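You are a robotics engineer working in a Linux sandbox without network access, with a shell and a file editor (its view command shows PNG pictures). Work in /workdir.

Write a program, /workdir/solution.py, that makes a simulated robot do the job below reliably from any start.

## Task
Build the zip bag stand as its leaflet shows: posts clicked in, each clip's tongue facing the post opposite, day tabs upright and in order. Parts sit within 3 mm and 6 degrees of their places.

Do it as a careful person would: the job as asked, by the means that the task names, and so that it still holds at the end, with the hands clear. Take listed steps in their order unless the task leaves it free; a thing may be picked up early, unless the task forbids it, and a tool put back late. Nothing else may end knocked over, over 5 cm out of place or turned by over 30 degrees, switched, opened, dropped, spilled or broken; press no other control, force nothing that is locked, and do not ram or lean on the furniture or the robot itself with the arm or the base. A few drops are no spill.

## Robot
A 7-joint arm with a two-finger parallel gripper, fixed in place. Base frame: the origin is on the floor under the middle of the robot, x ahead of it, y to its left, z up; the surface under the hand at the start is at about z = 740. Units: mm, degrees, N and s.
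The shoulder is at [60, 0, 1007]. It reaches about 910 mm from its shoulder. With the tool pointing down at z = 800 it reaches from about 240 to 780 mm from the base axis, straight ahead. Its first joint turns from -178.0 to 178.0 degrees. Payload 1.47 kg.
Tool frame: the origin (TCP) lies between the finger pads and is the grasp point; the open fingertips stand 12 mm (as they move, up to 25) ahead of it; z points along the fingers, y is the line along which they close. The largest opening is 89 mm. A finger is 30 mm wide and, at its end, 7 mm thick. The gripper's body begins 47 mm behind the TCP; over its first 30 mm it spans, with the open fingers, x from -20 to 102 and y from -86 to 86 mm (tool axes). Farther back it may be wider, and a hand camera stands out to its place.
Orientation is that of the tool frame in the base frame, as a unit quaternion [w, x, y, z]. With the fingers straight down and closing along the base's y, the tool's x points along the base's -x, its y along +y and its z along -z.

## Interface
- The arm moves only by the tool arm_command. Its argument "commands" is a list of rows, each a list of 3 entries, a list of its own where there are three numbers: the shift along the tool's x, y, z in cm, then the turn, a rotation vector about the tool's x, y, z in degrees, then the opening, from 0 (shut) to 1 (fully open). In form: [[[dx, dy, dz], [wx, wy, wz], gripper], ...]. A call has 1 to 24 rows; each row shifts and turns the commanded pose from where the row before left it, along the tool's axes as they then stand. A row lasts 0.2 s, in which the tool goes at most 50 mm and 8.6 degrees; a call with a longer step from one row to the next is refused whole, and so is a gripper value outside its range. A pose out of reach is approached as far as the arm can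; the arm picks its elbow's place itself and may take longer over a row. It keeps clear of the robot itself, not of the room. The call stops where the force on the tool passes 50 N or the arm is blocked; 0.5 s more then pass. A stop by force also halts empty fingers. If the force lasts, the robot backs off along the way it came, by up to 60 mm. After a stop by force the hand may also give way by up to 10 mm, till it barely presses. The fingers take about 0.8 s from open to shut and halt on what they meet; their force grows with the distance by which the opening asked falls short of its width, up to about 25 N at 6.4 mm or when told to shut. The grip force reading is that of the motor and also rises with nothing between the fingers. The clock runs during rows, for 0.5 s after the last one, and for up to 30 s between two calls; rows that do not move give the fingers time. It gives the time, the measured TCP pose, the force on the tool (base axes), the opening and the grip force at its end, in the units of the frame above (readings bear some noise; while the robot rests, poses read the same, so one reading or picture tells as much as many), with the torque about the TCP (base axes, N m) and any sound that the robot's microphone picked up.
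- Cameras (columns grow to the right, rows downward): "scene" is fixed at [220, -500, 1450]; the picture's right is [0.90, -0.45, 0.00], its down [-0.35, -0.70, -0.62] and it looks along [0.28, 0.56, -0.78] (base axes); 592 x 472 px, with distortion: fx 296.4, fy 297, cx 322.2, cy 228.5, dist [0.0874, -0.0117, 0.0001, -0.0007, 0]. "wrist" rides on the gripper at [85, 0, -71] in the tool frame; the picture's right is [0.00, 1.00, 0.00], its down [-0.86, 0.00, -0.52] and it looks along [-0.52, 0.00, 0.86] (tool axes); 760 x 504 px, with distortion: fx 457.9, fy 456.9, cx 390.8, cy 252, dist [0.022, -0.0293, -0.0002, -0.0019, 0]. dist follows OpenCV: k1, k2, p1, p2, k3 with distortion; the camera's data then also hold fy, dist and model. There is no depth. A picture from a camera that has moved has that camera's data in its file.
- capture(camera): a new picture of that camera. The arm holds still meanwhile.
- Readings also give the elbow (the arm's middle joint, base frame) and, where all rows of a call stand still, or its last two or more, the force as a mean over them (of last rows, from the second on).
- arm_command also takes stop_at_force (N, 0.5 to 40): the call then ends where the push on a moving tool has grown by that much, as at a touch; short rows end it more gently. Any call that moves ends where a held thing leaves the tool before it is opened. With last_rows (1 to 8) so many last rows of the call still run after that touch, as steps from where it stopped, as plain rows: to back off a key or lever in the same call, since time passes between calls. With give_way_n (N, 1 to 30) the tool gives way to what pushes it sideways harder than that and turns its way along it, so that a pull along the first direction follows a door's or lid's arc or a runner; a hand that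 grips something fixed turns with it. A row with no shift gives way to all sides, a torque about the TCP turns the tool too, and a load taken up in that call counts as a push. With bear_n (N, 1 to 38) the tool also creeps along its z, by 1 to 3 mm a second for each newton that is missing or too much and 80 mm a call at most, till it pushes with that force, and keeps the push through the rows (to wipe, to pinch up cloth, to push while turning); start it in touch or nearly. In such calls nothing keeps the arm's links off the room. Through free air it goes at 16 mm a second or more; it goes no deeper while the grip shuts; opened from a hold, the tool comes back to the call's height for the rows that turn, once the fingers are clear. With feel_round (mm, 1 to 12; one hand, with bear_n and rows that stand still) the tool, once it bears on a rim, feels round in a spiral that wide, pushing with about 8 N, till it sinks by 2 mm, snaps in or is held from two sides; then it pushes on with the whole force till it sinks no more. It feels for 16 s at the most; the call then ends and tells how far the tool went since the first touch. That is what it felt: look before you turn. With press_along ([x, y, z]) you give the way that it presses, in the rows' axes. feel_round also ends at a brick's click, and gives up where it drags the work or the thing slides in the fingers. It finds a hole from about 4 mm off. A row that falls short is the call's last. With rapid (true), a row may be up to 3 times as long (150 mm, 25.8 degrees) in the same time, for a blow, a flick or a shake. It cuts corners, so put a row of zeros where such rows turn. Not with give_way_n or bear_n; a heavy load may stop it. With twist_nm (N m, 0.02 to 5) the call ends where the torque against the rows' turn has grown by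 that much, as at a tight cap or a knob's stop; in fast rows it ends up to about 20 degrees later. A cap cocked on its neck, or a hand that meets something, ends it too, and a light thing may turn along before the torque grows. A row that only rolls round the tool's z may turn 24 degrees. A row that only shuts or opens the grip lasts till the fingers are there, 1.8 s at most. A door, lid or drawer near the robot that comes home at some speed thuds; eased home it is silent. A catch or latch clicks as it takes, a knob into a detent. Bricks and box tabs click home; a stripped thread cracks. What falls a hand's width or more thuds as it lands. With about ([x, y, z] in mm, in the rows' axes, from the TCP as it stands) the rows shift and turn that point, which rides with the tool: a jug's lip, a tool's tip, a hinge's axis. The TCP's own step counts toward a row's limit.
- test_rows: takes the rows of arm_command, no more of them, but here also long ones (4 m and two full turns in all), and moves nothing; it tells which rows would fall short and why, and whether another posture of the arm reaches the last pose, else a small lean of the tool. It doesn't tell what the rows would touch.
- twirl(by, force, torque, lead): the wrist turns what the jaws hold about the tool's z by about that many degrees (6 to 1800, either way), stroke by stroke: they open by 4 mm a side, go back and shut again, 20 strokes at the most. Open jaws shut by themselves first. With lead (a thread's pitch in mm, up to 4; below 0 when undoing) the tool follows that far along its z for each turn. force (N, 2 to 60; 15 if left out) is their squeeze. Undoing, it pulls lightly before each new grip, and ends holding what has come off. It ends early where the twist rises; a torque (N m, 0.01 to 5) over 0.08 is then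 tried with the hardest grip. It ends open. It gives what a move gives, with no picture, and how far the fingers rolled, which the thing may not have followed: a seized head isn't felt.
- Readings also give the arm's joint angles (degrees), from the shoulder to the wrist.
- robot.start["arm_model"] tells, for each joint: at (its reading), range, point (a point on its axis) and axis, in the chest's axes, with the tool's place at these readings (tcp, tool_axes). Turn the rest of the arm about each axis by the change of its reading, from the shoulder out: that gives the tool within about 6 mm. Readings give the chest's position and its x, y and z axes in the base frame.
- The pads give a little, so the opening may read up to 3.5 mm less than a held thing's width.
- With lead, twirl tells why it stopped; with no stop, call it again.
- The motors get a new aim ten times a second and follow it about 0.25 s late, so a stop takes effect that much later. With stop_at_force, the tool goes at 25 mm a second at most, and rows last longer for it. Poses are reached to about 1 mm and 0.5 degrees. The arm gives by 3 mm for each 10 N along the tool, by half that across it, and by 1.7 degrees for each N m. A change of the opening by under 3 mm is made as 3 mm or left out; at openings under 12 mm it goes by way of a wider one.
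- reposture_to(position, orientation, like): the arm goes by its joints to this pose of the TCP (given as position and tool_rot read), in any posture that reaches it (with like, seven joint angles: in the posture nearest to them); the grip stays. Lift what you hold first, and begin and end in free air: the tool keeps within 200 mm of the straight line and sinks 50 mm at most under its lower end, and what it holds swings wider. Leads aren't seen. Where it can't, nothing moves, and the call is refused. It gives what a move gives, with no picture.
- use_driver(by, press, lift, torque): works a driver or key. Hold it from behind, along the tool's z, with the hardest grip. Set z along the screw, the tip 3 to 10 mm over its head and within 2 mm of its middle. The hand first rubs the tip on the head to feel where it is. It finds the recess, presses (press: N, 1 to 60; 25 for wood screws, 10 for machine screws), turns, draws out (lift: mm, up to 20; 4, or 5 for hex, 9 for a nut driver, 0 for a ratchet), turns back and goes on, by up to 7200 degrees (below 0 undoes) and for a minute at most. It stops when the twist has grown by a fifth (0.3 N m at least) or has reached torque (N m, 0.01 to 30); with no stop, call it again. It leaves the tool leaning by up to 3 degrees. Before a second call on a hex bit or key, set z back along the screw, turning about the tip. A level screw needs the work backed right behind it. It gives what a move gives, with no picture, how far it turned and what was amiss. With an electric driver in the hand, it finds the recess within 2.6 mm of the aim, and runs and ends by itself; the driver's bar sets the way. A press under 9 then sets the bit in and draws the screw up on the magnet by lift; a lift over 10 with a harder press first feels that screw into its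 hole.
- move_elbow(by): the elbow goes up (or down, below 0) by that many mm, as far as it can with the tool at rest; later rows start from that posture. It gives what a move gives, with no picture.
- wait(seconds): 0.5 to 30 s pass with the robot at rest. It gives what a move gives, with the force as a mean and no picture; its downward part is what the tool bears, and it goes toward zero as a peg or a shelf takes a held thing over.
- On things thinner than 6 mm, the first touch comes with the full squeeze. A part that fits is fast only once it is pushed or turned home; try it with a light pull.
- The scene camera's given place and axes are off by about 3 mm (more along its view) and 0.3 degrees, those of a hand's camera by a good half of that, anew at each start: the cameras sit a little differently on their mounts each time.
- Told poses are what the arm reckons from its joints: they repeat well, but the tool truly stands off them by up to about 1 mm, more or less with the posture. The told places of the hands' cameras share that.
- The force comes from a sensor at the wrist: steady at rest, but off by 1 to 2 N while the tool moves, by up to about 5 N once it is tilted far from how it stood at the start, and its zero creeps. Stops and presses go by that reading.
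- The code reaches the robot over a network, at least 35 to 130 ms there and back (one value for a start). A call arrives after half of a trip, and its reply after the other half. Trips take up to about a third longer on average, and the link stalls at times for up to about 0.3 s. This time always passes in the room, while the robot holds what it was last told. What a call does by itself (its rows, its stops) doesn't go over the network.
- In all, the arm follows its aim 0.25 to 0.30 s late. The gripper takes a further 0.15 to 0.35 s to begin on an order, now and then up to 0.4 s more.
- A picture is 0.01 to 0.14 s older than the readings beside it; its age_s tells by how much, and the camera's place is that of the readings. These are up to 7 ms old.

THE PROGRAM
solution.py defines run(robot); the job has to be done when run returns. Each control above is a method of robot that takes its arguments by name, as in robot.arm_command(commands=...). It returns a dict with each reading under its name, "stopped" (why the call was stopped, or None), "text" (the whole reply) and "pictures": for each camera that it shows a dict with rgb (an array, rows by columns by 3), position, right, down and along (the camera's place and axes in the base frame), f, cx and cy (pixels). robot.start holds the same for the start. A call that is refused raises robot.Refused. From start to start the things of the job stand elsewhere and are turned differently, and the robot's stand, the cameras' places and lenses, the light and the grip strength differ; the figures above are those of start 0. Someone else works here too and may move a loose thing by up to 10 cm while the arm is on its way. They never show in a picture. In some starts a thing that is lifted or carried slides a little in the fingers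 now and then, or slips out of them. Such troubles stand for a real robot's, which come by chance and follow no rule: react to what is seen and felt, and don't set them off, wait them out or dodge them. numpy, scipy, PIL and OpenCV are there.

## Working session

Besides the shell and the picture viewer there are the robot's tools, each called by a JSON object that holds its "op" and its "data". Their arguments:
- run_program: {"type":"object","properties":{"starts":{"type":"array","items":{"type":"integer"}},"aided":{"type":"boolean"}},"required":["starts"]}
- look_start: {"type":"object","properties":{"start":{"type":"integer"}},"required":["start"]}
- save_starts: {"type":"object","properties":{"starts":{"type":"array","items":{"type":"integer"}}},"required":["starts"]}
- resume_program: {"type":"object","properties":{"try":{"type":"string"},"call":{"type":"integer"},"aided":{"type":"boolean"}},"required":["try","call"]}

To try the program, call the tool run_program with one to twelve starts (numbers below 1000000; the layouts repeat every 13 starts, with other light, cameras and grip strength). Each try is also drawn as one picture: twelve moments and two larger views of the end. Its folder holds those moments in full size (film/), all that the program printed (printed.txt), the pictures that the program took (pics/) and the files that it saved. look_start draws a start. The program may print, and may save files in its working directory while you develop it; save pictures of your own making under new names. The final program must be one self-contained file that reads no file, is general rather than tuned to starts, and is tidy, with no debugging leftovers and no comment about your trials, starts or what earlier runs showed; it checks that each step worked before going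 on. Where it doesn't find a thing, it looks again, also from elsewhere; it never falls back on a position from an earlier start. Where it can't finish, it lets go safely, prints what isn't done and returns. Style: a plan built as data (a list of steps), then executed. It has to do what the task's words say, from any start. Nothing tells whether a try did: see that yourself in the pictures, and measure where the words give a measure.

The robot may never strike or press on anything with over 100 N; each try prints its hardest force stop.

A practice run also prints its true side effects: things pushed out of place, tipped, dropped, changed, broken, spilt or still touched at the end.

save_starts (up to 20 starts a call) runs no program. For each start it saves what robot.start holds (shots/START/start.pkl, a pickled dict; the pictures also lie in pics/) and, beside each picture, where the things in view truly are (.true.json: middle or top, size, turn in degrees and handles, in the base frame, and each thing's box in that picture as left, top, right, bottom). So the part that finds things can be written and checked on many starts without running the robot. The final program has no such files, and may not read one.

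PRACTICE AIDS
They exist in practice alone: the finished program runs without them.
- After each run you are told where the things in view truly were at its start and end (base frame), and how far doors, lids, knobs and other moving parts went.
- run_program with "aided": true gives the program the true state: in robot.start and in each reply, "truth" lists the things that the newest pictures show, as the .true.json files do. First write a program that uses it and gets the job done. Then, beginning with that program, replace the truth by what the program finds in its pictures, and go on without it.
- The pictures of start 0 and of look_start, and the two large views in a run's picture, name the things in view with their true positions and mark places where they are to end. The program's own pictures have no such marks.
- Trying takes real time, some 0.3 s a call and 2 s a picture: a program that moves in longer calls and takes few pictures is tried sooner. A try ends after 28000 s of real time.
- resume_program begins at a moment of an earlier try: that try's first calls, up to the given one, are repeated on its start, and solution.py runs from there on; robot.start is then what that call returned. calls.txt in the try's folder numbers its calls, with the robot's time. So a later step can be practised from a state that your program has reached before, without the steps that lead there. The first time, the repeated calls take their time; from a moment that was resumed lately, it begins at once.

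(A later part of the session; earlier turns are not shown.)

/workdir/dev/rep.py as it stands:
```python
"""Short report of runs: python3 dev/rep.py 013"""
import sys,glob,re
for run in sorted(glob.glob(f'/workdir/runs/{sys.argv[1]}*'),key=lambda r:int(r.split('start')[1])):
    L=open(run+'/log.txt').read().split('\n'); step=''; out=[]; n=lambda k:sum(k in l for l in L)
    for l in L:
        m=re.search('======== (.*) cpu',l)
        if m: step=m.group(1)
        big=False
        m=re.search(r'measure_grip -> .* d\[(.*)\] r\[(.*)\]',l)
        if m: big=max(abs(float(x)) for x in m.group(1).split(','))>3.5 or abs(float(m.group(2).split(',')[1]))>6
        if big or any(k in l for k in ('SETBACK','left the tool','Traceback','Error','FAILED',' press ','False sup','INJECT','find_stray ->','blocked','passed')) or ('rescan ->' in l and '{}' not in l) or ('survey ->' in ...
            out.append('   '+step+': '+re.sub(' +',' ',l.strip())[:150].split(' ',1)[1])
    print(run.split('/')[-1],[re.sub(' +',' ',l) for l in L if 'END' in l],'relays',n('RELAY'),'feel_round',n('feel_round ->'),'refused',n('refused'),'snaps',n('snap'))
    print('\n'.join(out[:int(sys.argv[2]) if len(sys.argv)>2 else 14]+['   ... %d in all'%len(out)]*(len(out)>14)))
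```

```bash
cd /workdir; wc -l src/*; python3 dev/rep.py 021 30
```

```text
   217 src/10_geometry.py
    39 src/20_hand.py
   372 src/30_vision.py
   244 src/40_world.py
   292 src/50_arm.py
   188 src/60_grasp.py
   521 src/70_build.py
  1873 total
021_start16 ['1158.7 c563 END cpu 95 rss 343'] relays 3 feel_round 5 refused 4 snaps 6

021_start17 ['1419.2 c778 END cpu 259 rss 542'] relays 5 feel_round 0 refused 3 snaps 6
   front middle post: c258 measure_grip -> pic 69 sup 0.77 d[-5.3, 0.53, 0.3] r[-0.1, 8.0, 0.1]
   front middle post: c268 measure_grip -> pic 70 sup 0.84 d[2.41, 0.03, 5.18] r[0.1, -4.0, -0.0]
   front rail: c350 !! pick SETBACK the fingers met something
   front rail: c383 find_stray -> pic 98 at [ 704. -163. 747.] 12 views doubted rail | rail [ 703.6 -163.3 747.7] t180 y-91 truth [703.0, -163.0, 747.0] t0 y-9
   front rail: c390 !! pick SETBACK the fingers met something
   front rail: c422 find_stray -> pic 113 at [ 704. -163. 747.] 12 views doubted rail | rail [ 703.6 -163.3 747.4] t179 y-91 truth [703.0, -163.0, 747.0] t0 y-
   front rail: c429 !! pick SETBACK the fingers met something
   front rail: c461 find_stray -> pic 128 at [ 703. -163. 747.] 12 views doubted rail | rail [ 703.4 -163.2 747.3] t0 y-91 truth [703.0, -163.0, 747.0] t0 y-91
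   front rail: c468 !! pick SETBACK the fingers met something
   front rail: c500 find_stray -> pic 143 at [ 704. -163. 747.] 12 views doubted rail | rail [ 703.6 -163.2 747.5] t180 y89 truth [703.0, -163.0, 747.0] t0 y-9
   front rail: c507 !! pick SETBACK the fingers met something
   front rail: c538 find_stray -> pic 158 at [ 703. -163. 748.] 12 views doubted rail | rail [ 703.4 -163.4 747.4] t180 y89 truth [703.0, -163.0, 747.0] t0 y-9
   front rail: c545 !! pick SETBACK the fingers met something
   front rail: c576 find_stray -> pic 173 at [ 703. -164. 747.] 12 views doubted rail | rail [ 703.5 -163.4 747.5] t180 y-91 truth [703.0, -163.0, 747.0] t0 y
   front rail: c583 !! pick SETBACK the fingers met something
   front rail: c614 find_stray -> pic 188 at [ 703. -163. 747.] 12 views doubted rail | rail [ 703.5 -163.1 747.7] t180 y-91 truth [703.0, -163.0, 747.0] t0 y
   front rail: c621 !! pick SETBACK the fingers met something
   front rail: c653 find_stray -> pic 203 at [ 704. -164. 747.] 12 views doubted rail | rail [ 703.5 -163.2 747.7] t180 y89 truth [703.0, -163.0, 747.0] t0 y-
   front rail: c660 !! pick SETBACK the fingers met something
   front rail: c691 find_stray -> pic 218 at [ 703. -163. 748.] 12 views doubted rail | rail [ 703.4 -163.2 747.3] t180 y89 truth [703.0, -163.0, 747.0] t0 y-
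   front rail: c698 !! pick SETBACK the fingers met something
   front rail: c729 find_stray -> pic 233 at [ 703. -164. 747.] 12 views doubted rail | rail [ 703.6 -163.2 747.4] t1 y89 truth [703.0, -163.0, 747.0] t0 y-91
   front rail: c736 !! pick SETBACK the fingers met something
   front rail: c768 find_stray -> pic 248 at [ 703. -163. 748.] 12 views doubted rail | rail [ 703.5 -163.2 747.2] t1 y89 truth [703.0, -163.0, 747.0] t0 y-91
   front rail: c775 !! pick SETBACK the fingers met something
   ... 25 in all
021_start20 ['2012.4 c987 END cpu 557 rss 698'] relays 8 feel_round 2 refused 0 snaps 6
   back middle post: c139 reposture_to None the held thing left the tool; the commanded pose is now the measured one
   back middle post: c139 !! line_up SETBACK the held thing left the tool; the commanded pose is now the measured one
   back middle post: c139 !! recover SETBACK the post slipped out
   back middle post: c170 find_stray -> pic 61 at [ 397. -182. 750.] 10 views doubted post | post [ 398.1 -182.5 748.7] t92 y90 truth [398.0, -182.0, 749.0] t92 y-90
   front middle post: c281 measure_grip -> pic 81 sup 0.21 d[6.93, -0.06, -14.82] r[-0.0, -23.4, 0.0]
   front middle post: c291 !! pick SETBACK the post is not where it was seen
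   front middle post: c330 find_stray -> pic 98 at [378. 228. 748.] 12 views doubted post | post [379.1 228. 749. ] t92 y0 truth [379.0, 228.0, 749.0] t92 y-180.0 lac
   front middle post: c356 measure_grip -> pic 103 sup 0.82 d[-1.22, 0.05, 3.75] r[-0.0, 0.3, 0.0]
   front right post: c377 glide -> short [-0.3 -0.2 -0.1] F[-0.4 0.2 0.1] w0.0 {'stop_at_force': 10} STOP stopped in row 15: the held thing left the tool; t
   front right post: c377 !! lift SETBACK the post slipped out
   front right post: c403 find_stray -> pic 118 at [778. 134. 749.] 12 views doubted post | post [778.4 133.6 748.5] t93 y134 truth [654.0, 65.0, 823.0] t0 y-90.0 la
   MON tab: c640 measure_grip -> pic 159 sup 0.93 d[-2.72, 0.02, 3.98] r[-0.0, -0.0, 0.0]
   WED tab: c714 is_seated -> TUE tab False sup 0.65 d[1.58, -0.23, -0.15] r[-0.1, 6.1, 0.5]
   WED tab: c714 !! inspect SETBACK not in its seat: TUE tab
   WED tab: c733 rescan -> {'TUE tab': 0}
   TUE tab: c733 !! choose SETBACK no TUE tab can be taken
   TUE tab: c844 find_stray -> pic 234 at [532. -51. 769.] 12 views doubted TUE tab | TUE tab [530.8 -51.6 756.9] t95 y12 truth [527.0, -50.0, 781.0] t6 y-
   TUE tab: c849 !! drag SETBACK the TUE tab had to be drawn into the open
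   TUE tab: c873 !! drag SETBACK the TUE tab had to be drawn into the open
   TUE tab: c893 !! drag SETBACK the TUE tab had to be drawn into the open
   TUE tab: c914 !! drag SETBACK the TUE tab had to be drawn into the open
   TUE tab: c948 find_stray -> pic 270 at [531. -51. 802.] 12 views suspect | TUE tab [527.2 -49.9 781. ] t7 y-90 truth [527.0, -50.0, 781.0] t8 y-90.0 lac
   ... 22 in all
021_start26 ['2365.3 c1272 END cpu 421 rss 470'] relays 4 feel_round 5 refused 3 snaps 6
   back middle post: c141 INJECT drop post [397. -44. 845.]
   back middle post: c143 !! do SETBACK the post slipped out
   back middle post: c183 find_stray -> pic 64 at [393. -2. 748.] 12 views doubted post | post [393.8 -2.6 749. ] t92 y0 truth [394.0, -3.0, 749.0] t92 y0.0 lacking 
   front left post: c271 press
   front right post: c352 INJECT drop post [ 468. -136. 896.]
   front right post: c354 !! do SETBACK the post slipped out
   front right post: c394 find_stray -> pic 110 at [ 486. -135. 804.] 12 views doubted post | post [ 485.8 -134.8 805.7] t0 y-90 truth [486.0, -135.0, 805.0] t0 y90.
   front rail: c453 INJECT drop rail [ 565. -111. 938.]
   front rail: c455 !! do SETBACK the rail slipped out
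   front rail: c484 find_stray -> pic 133 at [ 616. -153. 773.] 12 views suspect | rail [ 614. -150.3 764.5] t178 y-85 truth [614.0, -150.0, 765.0] t180 y-85.0
   front rail: c494 measure_grip -> pic 135 sup 0.76 d[38.88, -0.08, 38.21] r[-0.3, 23.9, 0.1]
   front rail: c507 !! seat SETBACK the part did not find its seat
   front rail: c521 !! seat SETBACK the part did not find its seat
   front rail: c569 find_stray -> pic 151 at [302. -31. 746.] 8 views doubted rail | rail [302.6 -30.7 746.9] t2 y176 truth [302.0, -31.0, 747.0] t0 y177.0 la
   front rail: c597 measure_grip -> pic 161 sup 0.72 d[5.2, 0.44, -5.39] r[-0.0, -2.2, -0.3]
   back left clip: c623 INJECT drop clip [ 476. -231. 880.]
   back left clip: c625 !! do SETBACK the clip slipped out
   back left clip: c664 find_stray -> pic 182 at [ 483. -231. 754.] 12 views doubted clip | clip [ 483.2 -230.7 753.6] t1 y96 truth [483.0, -231.0, 753.0] t0 y96.
   back right clip: c716 !! pick SETBACK the fingers did not close squarely on the clip
   back right clip: c753 find_stray -> pic 208 at [ 449. -359. 754.] 12 views doubted clip | clip [ 449.5 -358.7 753.7] t1 y-172 truth [450.0, -358.0, 753.0] t0 y-
   back right clip: c763 INJECT drop clip [ 626. -274. 981.]
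   back right clip: c765 !! do SETBACK the clip slipped out
   back right clip: c801 find_stray -> pic 225 at [ 414. -432. 754.] 12 views doubted clip | clip [ 414.6 -431.6 753.7] t89 y111 truth [415.0, -432.0, 753.0] t90 y
   MON tab: c911 !! locate_base SETBACK the base is not where it was seen
   TUE tab: c960 INJECT drop TUE tab [594. -77. 899.]
   TUE tab: c962 !! do SETBACK the TUE tab slipped out
   TUE tab: c991 find_stray -> pic 268 at [573. -76. 760.] 11 views doubted TUE tab | TUE tab [572.9 -75.9 759.7] t92 y90 truth [573.0, -75.0, 760.0] t90 y
   TUE tab: c991 !! choose SETBACK no TUE tab can be taken
   TUE tab: c1083 !! choose SETBACK no TUE tab can be taken
   TUE tab: c1175 !! choose SETBACK no TUE tab can be taken
   ... 31 in all
021_start32 ['1202.7 c693 END cpu 268 rss 514'] relays 7 feel_round 1 refused 2 snaps 5
   back left post: c115 measure_grip -> pic 45 sup 0.76 d[-3.88, 0.42, -2.83] r[-0.1, 5.0, 0.1]
   back left post: c117 INJECT drop post [523. -61. 894.]
   back left post: c119 !! do SETBACK the post slipped out
   back left post: c160 find_stray -> pic 62 at [466. -70. 748.] 12 views doubted post | post [465.8 -69.9 748.8] t92 y23 truth [466.0, -69.0, 749.0] t92 y-157.0 l
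   front left post: c318 measure_grip -> pic 88 sup 0.80 d[-3.61, 0.29, -4.28] r[0.1, 6.0, -0.0]
   front right post: c385 !! pick SETBACK the fingers did not close squarely on the post
   front right post: c406 find_stray -> pic 107 at [978. 130. 748.] 3 views doubted post | post [978.2 130.3 747.7] t93 y174 truth [978.0, 132.0, 749.0] t92 y174.0 l
   front right post: c406 !! choose SETBACK no post can be taken
   front right post: c492 !! choose SETBACK no post can be taken
   front right post: c595 !! choose SETBACK no post can be taken
   front right post: c692 !! choose SETBACK no post can be taken
021_start34 ['2409.8 c1431 END cpu 392 rss 487'] relays 7 feel_round 2 refused 4 snaps 6
   back left post: c100 INJECT drop post [610. -20. 930.]
   back left post: c102 !! do SETBACK the post slipped out
   back left post: c138 find_stray -> pic 57 at [578. 140. 748.] 12 views doubted post | lacking ['post']
   back left post: c156 find_stray -> pic 66 at [630. -19. 887.] 12 views suspect | lacking ['post']
   back left post: c175 find_stray -> pic 75 at [537. 68. 758.] 12 views suspect | lacking ['post']
   back left post: c189 find_stray -> pic 82 at [707. 55. 758.] 12 views suspect | lacking ['post']
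   back left post: c203 find_stray -> pic 89 at [729. -47. 745.] 12 views suspect | lacking ['post']
   back left post: c203 rescan -> {'post': 5}
   front left post: c298 glide -> short [ 1. 0.2 28.2] F[-0.4 0. -0.1] w0.0 {'stop_at_force': 10} STOP stopped in row 9: the held thing left the tool; th
   front left post: c298 !! lift SETBACK the post slipped out
   front left post: c335 find_stray -> pic 122 at [663. 184. 748.] 12 views doubted post | post [662.6 184.1 748.8] t92 y-138 truth [662.0, 184.0, 749.0] t92 y42.0 
   front left post: c350 find_stray -> pic 129 at [696. 170. 752.] 12 views suspect | lacking ['post']
   front left post: c358 find_stray -> pic 133 at [764. 10. 753.] 12 views suspect | lacking ['post']
   front left post: c377 find_stray -> pic 142 at [567. 160. 746.] 12 views suspect | lacking ['post']
   front left post: c389 find_stray -> pic 148 at [738. 92. 769.] 12 views suspect | lacking ['post']
   front left post: c389 rescan -> {'post': 5}
   front left post: c398 measure_grip -> pic 150 sup 0.77 d[-4.96, 0.59, -0.53] r[-0.0, -2.6, 0.1]
   front left post: c416 measure_grip -> pic 153 sup 0.83 d[2.92, 0.45, 5.01] r[-0.1, -1.0, 0.1]
   front left post: c423 !! seat SETBACK the part did not find its seat
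   front left post: c433 !! seat SETBACK the part did not find its seat
   front left post: c489 find_stray -> pic 174 at [378. 39. 804.] 12 views doubted post | post [378.5 39.5 805.2] t0 y90 truth [378.0, 39.0, 805.0] t0 y-90.0 lackin
   front left post: c509 find_stray -> pic 183 at [578. 144. 747.] 12 views doubted post | lacking ['post']
   front left post: c527 find_stray -> pic 192 at [523. -37. 783.] 12 views suspect | post [512.7 -36.9 773. ] t116 y-95 truth [653.0, -35.0, 823.0] t0 y90.0 lackin
   front left post: c541 glide -> short [-0.5 -0.9 -6.2] F[-0.1 -0.1 1.3] w0.0 {'stop_at_force': 4} STOP stopped in row 7: the held thing left the tool; th
   front left post: c542 !! lay_down SETBACK the post slipped out
   front left post: c583 find_stray -> pic 211 at [387. 180. 749.] 12 views doubted post | post [387.3 180.1 748.7] t92 y11 truth [378.0, 39.0, 805.0] t0 y-90.0 lac
   front right post: c636 measure_grip -> pic 221 sup 0.12 d[-8.55, 0.19, -9.45] r[0.0, -10.2, 0.1]
   front right post: c636 !! line_up SETBACK the grip does not suit the seat
   front left clip: c829 INJECT drop clip [548. -89. 976.]
   front left clip: c831 !! do SETBACK the clip slipped out
   ... 46 in all
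021_start67 [' 358.4 c192 END cpu 89 rss 353'] relays 0 feel_round 0 refused 0 snaps 1
   back middle post: c105 INJECT drag post [376. -19. 749.] (array([ 60., -104., 0.]), array([-0.4, 0.2, -0.9]))
   back middle post: c114 !! drag SETBACK the post had to be drawn into the open
   back middle post: c150 find_stray -> pic 58 at [ 431. -117. 748.] 12 views doubted post | post [ 431.1 -116.8 748.7] t92 y-130 truth [431.0, -117.0, 749.0] t92 y-
   back middle post: c160 !! line_up SETBACK there is no clear way
   back middle post: c162 !! line_up SETBACK there is no clear way
   back middle post: c164 !! line_up SETBACK there is no clear way
   back middle post: c166 !! line_up SETBACK there is no clear way
   back middle post: c168 !! line_up SETBACK there is no clear way
   back middle post: c170 !! line_up SETBACK there is no clear way
   back middle post: c172 !! line_up SETBACK there is no clear way
   back middle post: c174 !! line_up SETBACK there is no clear way
   back middle post: c176 !! line_up SETBACK there is no clear way
   back middle post: c178 !! line_up SETBACK there is no clear way
   back middle post: c180 !! line_up SETBACK there is no clear way
```

```bash
cd /workdir; cat src/70_build.py
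```

```text
# ---------------------------------------------------------------- the job

Step = namedtuple("Step", "what shape seat entry push")
SIDES, ROWS = dict(zip(COLUMNS, ("left", "middle", "right"))), {FAR: "back", NEAR: "front"}

# The leaflet's steps in order: the part's seat in the base's frame, how far it slides in, and the push that ends it.
# A tab stands loose in its slot, so it is only set down.
PLAN = (
    [Step(f"{ROWS[y]} {SIDES[x]} post", POST, frame((x, y, 83)), 20, 24) for y in ROWS for x in SIDES]
    + [Step(f"{ROWS[y]} rail", RAIL, frame((0, y, 81)), 74, 8) for y in ROWS]
    + [Step(f"{ROWS[y]} {SIDES[x]} clip", CLIP, frame((x, y, 139.6)) @ facing @ frame(-3.95 * Y), 22, 12)
       for y, facing in ((FAR, SAME), (NEAR, HALF_TURN)) for x in SIDES]
    + [Step(tab.name, tab, frame((x, FRONT, 41)), 12, 0) for tab, x in zip(TABS, COLUMNS)])

NEARLY = np.array([3, 3, 0.3, 0.2, 0.2, 3])
STANDING = np.array([3, 3, 0.5, 0.05, 0.05, 1])
IN_HAND = np.array([8, 0.7, 8, 0.5, 8, 0.5])
SLIDING = np.array([8, 0.7, 8, 0.05, 0.1, 0.05])
SEATED = np.array([2, 2, 2, 2, 2, 2])


class Builder:
    """Looks, picks and seats. While a part is held, grip is its pose in the tool frame."""

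    EYE_HEIGHT = 1170

    def __init__(self, robot):
        self.arm, self.world = Arm(robot), World()
        self.held, self.grip, self.held_width, self.misses = None, SAME, 0.0, 0
        self.done, self.doubts = {}, []
        self.chance = np.random.default_rng(0)

    @property
    def load(self):
        """The blocks of the held part in the tool frame."""
        return placed(self.grip, self.held.shape.solids) if self.held else NO_SOLIDS

    @property
    def body(self):
        return balls(np.vstack([hand(self.arm.opening), self.load]))

    # ------------------------------------------------------------ getting about

    def headroom(self, pose, least, body, obstacles):
        """The lowest height over a pose, from the least on, at which the hand has room all round."""
        heights = least + np.arange(0.0, 110, 10)
        tools = raised(pose, heights)
        room = obstacles.room(placed(tools, body[0]), body[1], 26)
        return heights[np.where(self.arm.kinematics.in_reach(tools), room, -np.inf).argmax()]

    def rise_clear(self, body, obstacles):
        height = self.headroom(self.arm.aim, 0, body, obstacles)
        if height:
            self.arm.feel(raised(self.arm.aim, height), 8, 5)

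    def set_opening(self, width):
        """Opens or shuts the empty fingers, after rising till they have room for that."""
        if abs(width - self.arm.opening) > 1:
            sweep = [hand(width)] + [fingers(between) for between in np.linspace(self.arm.opening, width, 5)]
            self.rise_clear(balls(np.vstack(sweep)), self.world.obstacles())
            self.arm.grip(width)

    def go_above(self, pose, lift, obstacles=None):
        """Takes the tool to a height over a pose, in a posture from which it can go straight down."""
        arm, body, obstacles = self.arm, self.body, obstacles or self.world.obstacles([self.held])
        self.rise_clear(body, obstacles)
        self.check_hold()
        height = self.headroom(pose, lift, body, obstacles)
        if height == lift or arm.kinematics.column(pose, height, obstacles, arm.joints)[0] is None:
            arm.travel(pose, lift, body, obstacles)
        else:
            arm.travel(pose, height, body, obstacles)
            if arm.feel(raised(pose, lift), 5, 5) > 5:
                raise Setback("the way down is not free", pose[:3, 3])

    # ------------------------------------------------------------ looking

    def look(self, eye, target, heading, obstacles):
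        """Takes a picture from an eye point, with the picture's top towards a heading; None if the hand cannot get there."""
        along = unit(target - eye)
        right = unit(np.cross(along, rotation(Z, heading)[:, 0]))
        pose = frame(eye, np.array([right, np.cross(along, right), along]).T) @ inverse(CAMERA)
        centres, radii = self.body
        if obstacles.room(placed(pose, centres), radii, 30) < 30:
            return None
        try:
            self.go_above(pose, 0, obstacles)
        except NoWay:
            return None
        return self.arm.view(self.load)

    def look_around(self, target, distance, headings):
        obstacles = self.world.obstacles([self.held])
        views = [self.look(target + distance * rotation(Z, heading) @ [0.5, 0, 0.87], target, heading, obstacles) for heading in headings]
        return [view for view in views if view]

    def scan(self, area):
        """Pictures from an uneven grid over an area; where the hand cannot be overhead, it looks from further in."""
        views, obstacles = [], self.world.obstacles([self.held])
        if not self.held:
            self.set_opening(0)
        for row, x in enumerate(spaced(*area[:, 0], 115)):
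            for y in spaced(*area[:, 1], 120)[::(-1) ** row]:
                spot = np.array([x, y]) + self.chance.uniform(-22, 22, 2)
                for share in (0, 0.15, 0.3, 0.45):
                    eye = np.r_[spot + share * (Arm.HOME - spot), self.EYE_HEIGHT]
                    view = self.look(eye, np.r_[(spot + eye[:2]) / 2, TABLE], 0, obstacles)
                    if view:
                        views.append(view)
                        break
        return views

    def survey(self):
        """Maps the table, corrects the camera's place on the hand by the base's edges, and finds the kit."""
        world, arm = self.world, self.arm
        arm.reach(raised(arm.aim, max(0, 1080 - arm.aim[2, 3])))
        views = self.scan(np.array([[380.0, -340], [800, 380]]))
        world.map_walls(views)
        views += self.scan(np.array([[380.0, -580], [800, -340]])) + self.scan(np.array([[800.0, -340], [900, 380]]))
        world.map_walls(views)
        if not world.find_base(views, WORKSPACE):
            raise Setback("the base was not found")
        self.make_map(views, self.look_around(world.base.place, 400, (-130, -65, 65, 130)))

    def make_map(self, views, around):
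        world, arm = self.world, self.arm
        arm.errors = calibrate([world.base], views + around, arm.errors, (8, 5, 3, 2, 1.5, 1))
        world.find_parts(views, WORKSPACE)
        arm.errors = calibrate(world.things, views + around, arm.errors, (3, 2, 1.5, 1))
        world.find_parts(views, WORKSPACE)
        cloud = edge_cloud(views)
        world.find_clutter(cloud, WORKSPACE)
        world.scenery = world.foreign(cloud[cloud[:, 2] > TABLE])

    def rescan(self, area):
        """Maps an area anew, and looks closely at parts that are in doubt and at what might be a lost one."""
        world = self.world
        trusted = [thing.pose for thing in world.things if np.linalg.norm(thing.place[:2] - area.mean(0)) > 10]
        views = self.scan(np.clip(area, [[380, -640], [690, -330]], [[590, 130], [900, 440]]))
        if within(world.base.place, area + [[-120], [120]]):
            world.find_base(views, np.clip(area + [[-250], [250]], *WORKSPACE))
        world.find_parts(views, area, self.held, 0.44 if area is WORKSPACE else 0.52)
        cloud = edge_cloud(views)
        world.find_clutter(cloud, area, self.held)
        if not self.held:
            for thing in [thing for thing in world.things if thing.shape.grips and thing.seat is None]:
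                distances, angles = apart(np.array(trusted), thing.pose)
                if not ((distances < 4) & (angles < 5)).any():
                    world.find_stray(self.look_closely(thing.place, views), thing.place, thing)
            for place in itertools.islice(world.suspects(cloud[within(cloud, area)], views), 4):
                if world.lacking:
                    world.find_stray(self.look_closely(place, views), place)

    def look_closely(self, place, views):
        """Pictures of a place from all sides, made up by the nearest of the given ones."""
        close = self.look_around(place, 250, range(-160, 161, 80)) + self.look_around(place, 320, range(120, -121, -80))
        return views_of(frame(place), close + views, 12)

    def locate_base(self, views):
        """Corrects the base's pose by fresh views."""
        world = self.world
        others = np.vstack([world.solids(world.base.pose, [world.base, self.held] + world.built), placed(self.arm.pose, self.load)])
        match = fit(Assembly(world.built), world.base.pose, views, others, STANDING, reaches=(4, 3, 2, 1.2, 0.8, 0.6))
        if match.support < 0.5:
            self.misses += 1
            raise Setback("the base is not where it was seen", world.base.place)
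        world.move_base(match.pose)

    # ------------------------------------------------------------ choosing a grasp

    def goals(self, step):
        return self.world.base.pose @ step.seat @ step.shape.twins

    def free_spot(self):
        """A place on the table in front of the robot with room around it."""
        spots = grid(range(380, 520, 20), range(-300, 300, 20), [TABLE + 10])
        room = np.minimum(170, self.world.obstacles([self.held]).tree.query(spots)[0])
        return spots[(room - 0.05 * np.linalg.norm(spots[:, :2] - Arm.HOME, axis=1)).argmax()] - 10 * Z

    def layings(self, shape, rest):
        """The poses in which a part may be laid down on a free spot."""
        return (frame(self.free_spot()) @ spin(Z, np.arange(0.0, 360, 90))[:, None] @ rest @ shape.twins[:2]).reshape(-1, 4, 4)

    def plan_relay(self, thing, step, limit, fineness):
        """A grasp that lays a part down where, or in such a way that, it is easier to take to its seat."""
        halfway = None
        for rest in thing.shape.rests:
            grasp = plan_grasp(thing, self.layings(thing.shape, rest), self.world, self.arm, limit, fineness)
            if grasp:
                pose, thing.pose = thing.pose, grasp.goal
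                onward = plan_grasp(thing, self.goals(step), self.world, self.arm)
                thing.pose = pose
                if onward:
                    return grasp
                if not halfway and rest[2, 2] > pose[2, 2] + 0.5:
                    halfway = grasp
        return halfway

    def choose(self, step):
        """The best grasp of any loose part for a step, and whether it leads straight to the seat.

        Parts that lie on the base go first, and where all grasps are awkward they are sought more finely.
        """
        world, direct, relay, best = self.world, None, None, None
        parts = sorted(world.loose(step.shape), key=lambda part: np.linalg.norm(part.place[:2] - Arm.HOME))
        for some, fineness, good in ((list(filter(world.lies_on_base, parts)), 1, 20), (parts, 1, 7), (parts, 3, 0)):
            for part in some:
                limit = direct.cost - 0.5 if direct else COSTLIEST
                direct = plan_grasp(part, self.goals(step), world, self.arm, limit, fineness) or direct
            for part in some if not direct or direct.cost > 7 else []:
                limit = min(relay.cost if relay else COSTLIEST, direct.cost - 4 if direct else COSTLIEST)
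                relay = self.plan_relay(part, step, limit, fineness) or relay
            best = relay if not direct or (relay and relay.cost < direct.cost - 4) else direct
            if best and best.cost < good:
                break
        for part in parts if not best or best.cost > 20 else []:
            self.drag(part)
        if not best:
            raise Setback(f"no {step.shape.name} can be taken", WORKSPACE)
        return best, best is direct

    def placing(self, goals):
        """The index of the goal that is best reached with the part as it is held, or None."""
        obstacles, hold, costs = self.world.obstacles([self.held]), inverse(self.grip), []
        for goal in goals:
            cost = placings(hold[None], self.held_width, goal[None], obstacles, self.arm.kinematics)[2].min(initial=np.inf)
            costs.append(cost + self.arm.kinematics.column(goal @ hold, CLEARING, obstacles, self.arm.joints)[1])
        return int(np.argmin(costs)) if np.isfinite(min(costs)) else None

    # ------------------------------------------------------------ taking up and laying down

    def pick(self, grasp):
        """Takes a part up, after a close look at how it lies."""
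        arm, world, thing = self.arm, self.world, grasp.thing
        world.failed_grasps.append(grasp.pick)
        self.set_opening(grasp.opening)
        self.go_above(grasp.pick, HOVER)
        match = world.recognise(thing.shape, thing.pose, [arm.view()], [thing], NEARLY, loyalty=0.12)
        if match.support < 0.5:
            raise Setback(f"the {thing.shape.name} is not where it was seen", thing.place)
        (distance, angle), before, thing.pose = apart(match.pose, thing.pose), thing.pose, match.pose
        if distance > 5 or angle > 6:
            raise Setback(f"the {thing.shape.name} lies otherwise than it seemed")
        yaw = Rotation.from_matrix(thing.pose[:3, :3] @ before[:3, :3].T).as_rotvec(degrees=True)[2]
        pick = frame(thing.place) @ spin(Z, yaw) @ frame(-before[:3, 3]) @ grasp.pick
        arm.reach(raised(pick, HOVER))
        if arm.feel(raised(pick, 6)) > 4:
            raise Setback("the fingers met something", thing.place)
        arm.feel(raised(pick, -5 if lies_flat(thing.shape, thing.pose) else 0), stride=1)
        if arm.reading["stopped"]:
            arm.relax(0.3 - pick[2, 2] * (fingertip(grasp.width) - fingertip(grasp.opening)))
        grip = inverse(arm.aim) @ pick @ inverse(grasp.hold)
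        arm.grip(0)
        if not -2.5 < arm.width - grasp.width < 5:
            arm.grip(grasp.opening)
            raise Setback(f"the fingers did not close squarely on the {thing.shape.name}", thing.place)
        self.held, self.grip, self.held_width, self.misses = thing, grip, grasp.width, 0
        world.failed_grasps.pop()
        self.lift()
        self.measure_grip(arm.view())

    def drag(self, thing):
        """Draws a part into the open with the shut fingers on its top, if there is a way to."""
        arm, plan = self.arm, plan_drag(thing, self.world, self.arm)
        if plan:
            tool, shift = plan
            self.world.failed_grasps.append(tool)
            self.set_opening(0)
            self.go_above(tool, HOVER)
            if arm.feel(raised(tool, 6)) < 4 and arm.feel(raised(tool, -8), 3, 1) > 3:
                arm.relax()
                arm.glide(raised(arm.aim, -2))
                arm.feel(frame(shift) @ arm.aim, 9, 4)
            raise Setback(f"the {thing.shape.name} had to be drawn into the open", thing.place + shift / 2)

    def lift(self):
        """Raises the held part, first drawing it out from under anything that might overhang it."""
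        arm, shifts = self.arm, level_shifts(range(0, 61, 10))
        centres, radii = balls(placed(arm.aim, self.load))
        columns = np.linspace(shifts + 12 * Z, shifts + 108 * Z, 9)[:, :, None] + centres
        room = Obstacles(self.world.clutter, TABLE).gap(columns, radii, 16).min(0)
        if room[0] < 6:
            centres, radii = self.body
            ways = np.linspace(shifts / 6, shifts, 6)[:, :, None] + placed(raised(arm.aim, 3), centres)
            free = self.world.obstacles([self.held], hollow=True).gap(ways, radii, 1).min(0) > -1.5
            shift = shifts[np.where(free, room - 0.1 * np.linalg.norm(shifts, axis=1), -99).argmax()]
            arm.feel(raised(arm.aim, 3))
            arm.feel(frame(shift) @ arm.aim, 6, 3)
        arm.feel(raised(arm.aim, HOVER), 10, 5)
        self.check_hold()

    def check_hold(self):
        if self.held and self.arm.width < self.held_width - 3.5:
            self.world.things.remove(self.held)
            name, self.held = self.held.shape.name, None
            raise Setback(f"the {name} slipped out", self.arm.pose[:3, 3])

    def measure_grip(self, view):
        """Finds how the held part sits between the fingers, trying further afield if it has slid.

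        The outline of a small part tells little of its turn, so that has to show clearly to be believed.
        """
        shape, pads, best = self.held.shape, frame((0, 0, 15)), Match(SAME, 0.0)
        slides = sorted(grid((0, -7, 7), (0, -7, 7), (0, -12, 12, -25, 25, -45, 45)), key=lambda slide: np.abs(slide).sum())
        for x, z, angle in slides:
            firm = shape.radius < 50 and not angle
            guess = view.tool @ pads @ frame((x, 0, z)) @ spin(Y, angle) @ inverse(pads) @ self.grip
            match = fit(shape, guess, [view], spread=SLIDING if firm else IN_HAND, axes=view.tool[:3, :3],
                        reaches=(3, 2, 1.2, 0.8, 0.6))
            merit = match.support - (0.12 if shape.radius < 50 and angle else 0)
            best = Match(match.pose, merit) if merit > best.support + 0.04 else best
            if best.support > 0.72:
                break
        if best.support < 0.45:
            self.misses += 1
            raise Setback(f"the {shape.name} cannot be made out in the fingers")
        self.grip = inverse(view.tool) @ best.pose

    def release(self):
        """Lets the held part go where it is and rises clear of it. Returns a picture taken on the way."""
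        arm, thing = self.arm, self.held
        thing.pose, self.held = arm.pose @ self.grip, None
        arm.grip(self.held_width + 10)
        arm.feel(raised(arm.aim, 30), 8, 5)
        view = arm.view()
        arm.feel(raised(arm.aim, CLEARING - 30), 8, 5)
        return view

    def lay_down(self, goal=None):
        """Lays the held part on a free spot, at the given pose or else however suits the grip."""
        arm, thing = self.arm, self.held
        for goals in [] if goal is not None else [self.layings(thing.shape, rest) for rest in thing.shape.rests]:
            index = self.placing(goals)
            if index is not None:
                goal = goals[index]
                break
        if goal is None:
            put = frame(self.free_spot()) @ spin(X, 180)
            goal = put @ self.grip
            goal = raised(goal, TABLE - np.vstack([placed(goal, thing.shape.corners), placed(put, fingers(0)[0])])[:, 2].min())
        put = goal @ inverse(self.grip)
        self.go_above(put, CLEARING)
        arm.feel(raised(put, 4))
        arm.feel(raised(put, -3), 2, 0.7)
        self.check_hold()
        view = self.release()
        match = self.world.recognise(thing.shape, goal, [view], [thing], loyalty=0.12)
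        if match.support < 0.5:
            raise Setback(f"the {thing.shape.name} is not seen where it was laid", thing.place)
        thing.pose = match.pose

    # ------------------------------------------------------------ seating

    def line_up(self, step):
        """Brings the held part just over its seat, by pictures that show both. Returns the tool's pose for the seat."""
        arm, twin = self.arm, self.placing(self.goals(step))
        if twin is None:
            self.misses += 2
            raise Setback("the grip does not suit the seat")
        put = self.goals(step)[twin] @ inverse(self.grip)
        self.go_above(put, CLEARING)
        for _ in range(3):
            arm.feel(raised(put, step.entry + 10), 4, 5)
            self.check_hold()
            view = arm.view()
            self.measure_grip(view)
            if looks_down(put):
                self.locate_base([view])
            before, put = put, self.goals(step)[twin] @ inverse(self.grip)
            distance, angle = apart(before, put)
            if distance < 4 and angle < 3:
                arm.feel(raised(put, step.entry + 7))
                return put
            if distance > 12 or angle > 10:
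                break
            arm.feel(raised(put, step.entry + 20))
        raise Setback("the part or the base has shifted")

    def slide_in(self, step, put):
        """Slides the held part down, feeling round for the way if it catches. Returns the seat's pose if it got well in."""
        arm = self.arm
        arm.feel(raised(put, 2), 5, 2)
        if 5 < arm.pose[2, 3] - put[2, 3] < step.entry + 5:
            arm.feel_round(2.5, 8)
            arm.relax()
            put = raised(arm.aim, put[2, 3] - arm.aim[2, 3])
            if arm.pose[2, 3] - put[2, 3] > 5:
                arm.feel(raised(put, 2), 5, 2)
        return put if arm.pose[2, 3] - put[2, 3] < max(5, step.entry / 2) else None

    def seat(self, step):
        """Slides the held part into its seat, pushes it home and lets it go. One that jams is drawn out, if it comes freely."""
        arm, thing, over = self.arm, self.held, self.line_up(step)
        put = self.slide_in(step, over)
        self.check_hold()
        if put is None:
            self.misses += 1
            arm.relax()
            if arm.feel(raised(over, step.entry + 15), 7, 2) < 16:
                raise Setback("the part did not find its seat", thing.place if self.misses > 1 else None)
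            put = raised(arm.aim, over[2, 3] - arm.aim[2, 3])
        if step.push:
            heard = arm.glide(raised(put, -step.push - 2), 1.5, stop_at_force=step.push)
            arm.relax()
        else:
            heard = arm.glide(raised(put, -2), 0.5, stop_at_force=1.5)
        self.check_hold()
        view = self.release()
        self.count_in(step, thing, "snap" in heard)
        if not self.is_seated(step, [view]):
            self.inspect([step], thing.place, 300)

    def count_in(self, step, thing, clicked):
        """Counts a part as built in. A post that was not heard to click is pressed first."""
        thing.seat, self.done[step.what] = step.seat, thing
        self.world.move_base(self.world.base.pose)
        if step.shape is POST and not clicked:
            self.press(step)

    def press(self, step):
        """Presses on a part's top with the shut fingers."""
        arm, thing, obstacles = self.arm, self.done[step.what], self.world.obstacles()
        top = frame(np.r_[thing.place[:2], thing.solids[..., 2].max() + fingertip(0)])
        tools = top @ spin(Z, np.arange(0.0, 360, 90)) @ spin(X, 180)
        tool = min(tools, key=lambda tool: arm.kinematics.column(tool, 40, obstacles, arm.joints)[1])
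        self.set_opening(0)
        self.go_above(tool, 40)
        arm.feel(raised(tool, -2), 4, 2)
        arm.glide(raised(arm.aim, -25), 1.5, stop_at_force=1.4 * step.push)
        arm.relax()
        arm.reach(raised(tool, 50))

    def sits(self, step, pose):
        """Whether a pose is that of a step's seat, as nearly as pictures can tell."""
        shift = pose[:3, 3] - self.goals(step)[0, :3, 3]
        return np.hypot(*shift[:2]) < 4 and -5 < shift[2] < 2.5 and apart(pose, self.goals(step))[1].min() < 6

    def is_seated(self, step, views):
        """Whether the views show a step's part at its seat."""
        thing = self.done[step.what]
        match = self.world.recognise(thing.shape, thing.pose, views, [thing], SEATED, loyalty=0.12)
        return match.support > 0.5 and self.sits(step, match.pose)

    def inspect(self, steps, target, distance):
        """Looks at built parts from several sides; those that are not at their seats count as loose again."""
        self.set_opening(0)
        views = self.look_around(target, distance, (-160, -115, -60, 0, 60, 115, 160))
        self.locate_base(views)
        amiss = [step for step in steps if not self.is_seated(step, views)]
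        for step in amiss:
            self.done.pop(step.what).seat = None
        if amiss:
            raise Setback("not in its seat: " + ", ".join(step.what for step in amiss), target)

    # ------------------------------------------------------------ the whole

    def recover(self):
        """Gets the hand out into the open and looks at the places in doubt."""
        arm = self.arm
        self.check_hold()
        arm.relax()
        arm.feel(raised(arm.aim, np.clip(900 - arm.aim[2, 3], 1, 80)), 12, 5)
        if self.held and self.misses > 1:
            self.doubts.append(self.free_spot())
            self.lay_down()
        while self.doubts:
            place = self.doubts[-1]
            self.rescan(place if place is WORKSPACE else place[:2] + [[-165], [165]])
            self.doubts = [other for other in self.doubts if other is WORKSPACE is not place
                           or place is not WORKSPACE and np.linalg.norm((other - place)[:2]) > 60]

    def do(self, step):
        """Does a step, unless a part is found to be in its seat after all."""
        for thing in self.world.loose(step.shape):
            if not self.held and self.sits(step, thing.pose):
                return self.count_in(step, thing, False)
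        while not self.held:
            grasp, direct = self.choose(step)
            self.pick(grasp)
            if not direct:
                self.lay_down(grasp.goal)
        self.seat(step)

    def build(self):
        """Works through the plan, taking it up again after each setback, till all is checked or too much has gone wrong."""
        setbacks = Counter()
        while setbacks[len(self.done)] < 12:
            try:
                if self.world.floor > TABLE:
                    self.survey()
                elif setbacks:
                    self.recover()
                for step in PLAN:
                    if step.what not in self.done:
                        self.do(step)
                self.inspect(PLAN, self.world.base.place + 70 * Z, 380)
                return True
            except Setback as setback:
                print(f"After {len(self.done)} parts: {setback}")
                setbacks[len(self.done)] += 3 if setback.place is WORKSPACE else 1
                self.doubts += [] if setback.place is None else [setback.place]
        return False

    def withdraw(self):
        """Lays down what is held and takes the hand up and away."""
        if self.held:
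            self.lay_down()
        self.go_above(frame((*Arm.HOME, 1050)) @ spin(X, 180), 0)


def run(robot):
    builder = Builder(robot)
    checked = builder.build()
    try:
        builder.withdraw()
    except Setback as setback:
        print(f"On withdrawing: {setback}")
    missing = [step.what for step in PLAN if step.what not in builder.done]
    print("The stand is built." if checked else "Not done: " + ", ".join(missing + ["the last check"]))
```

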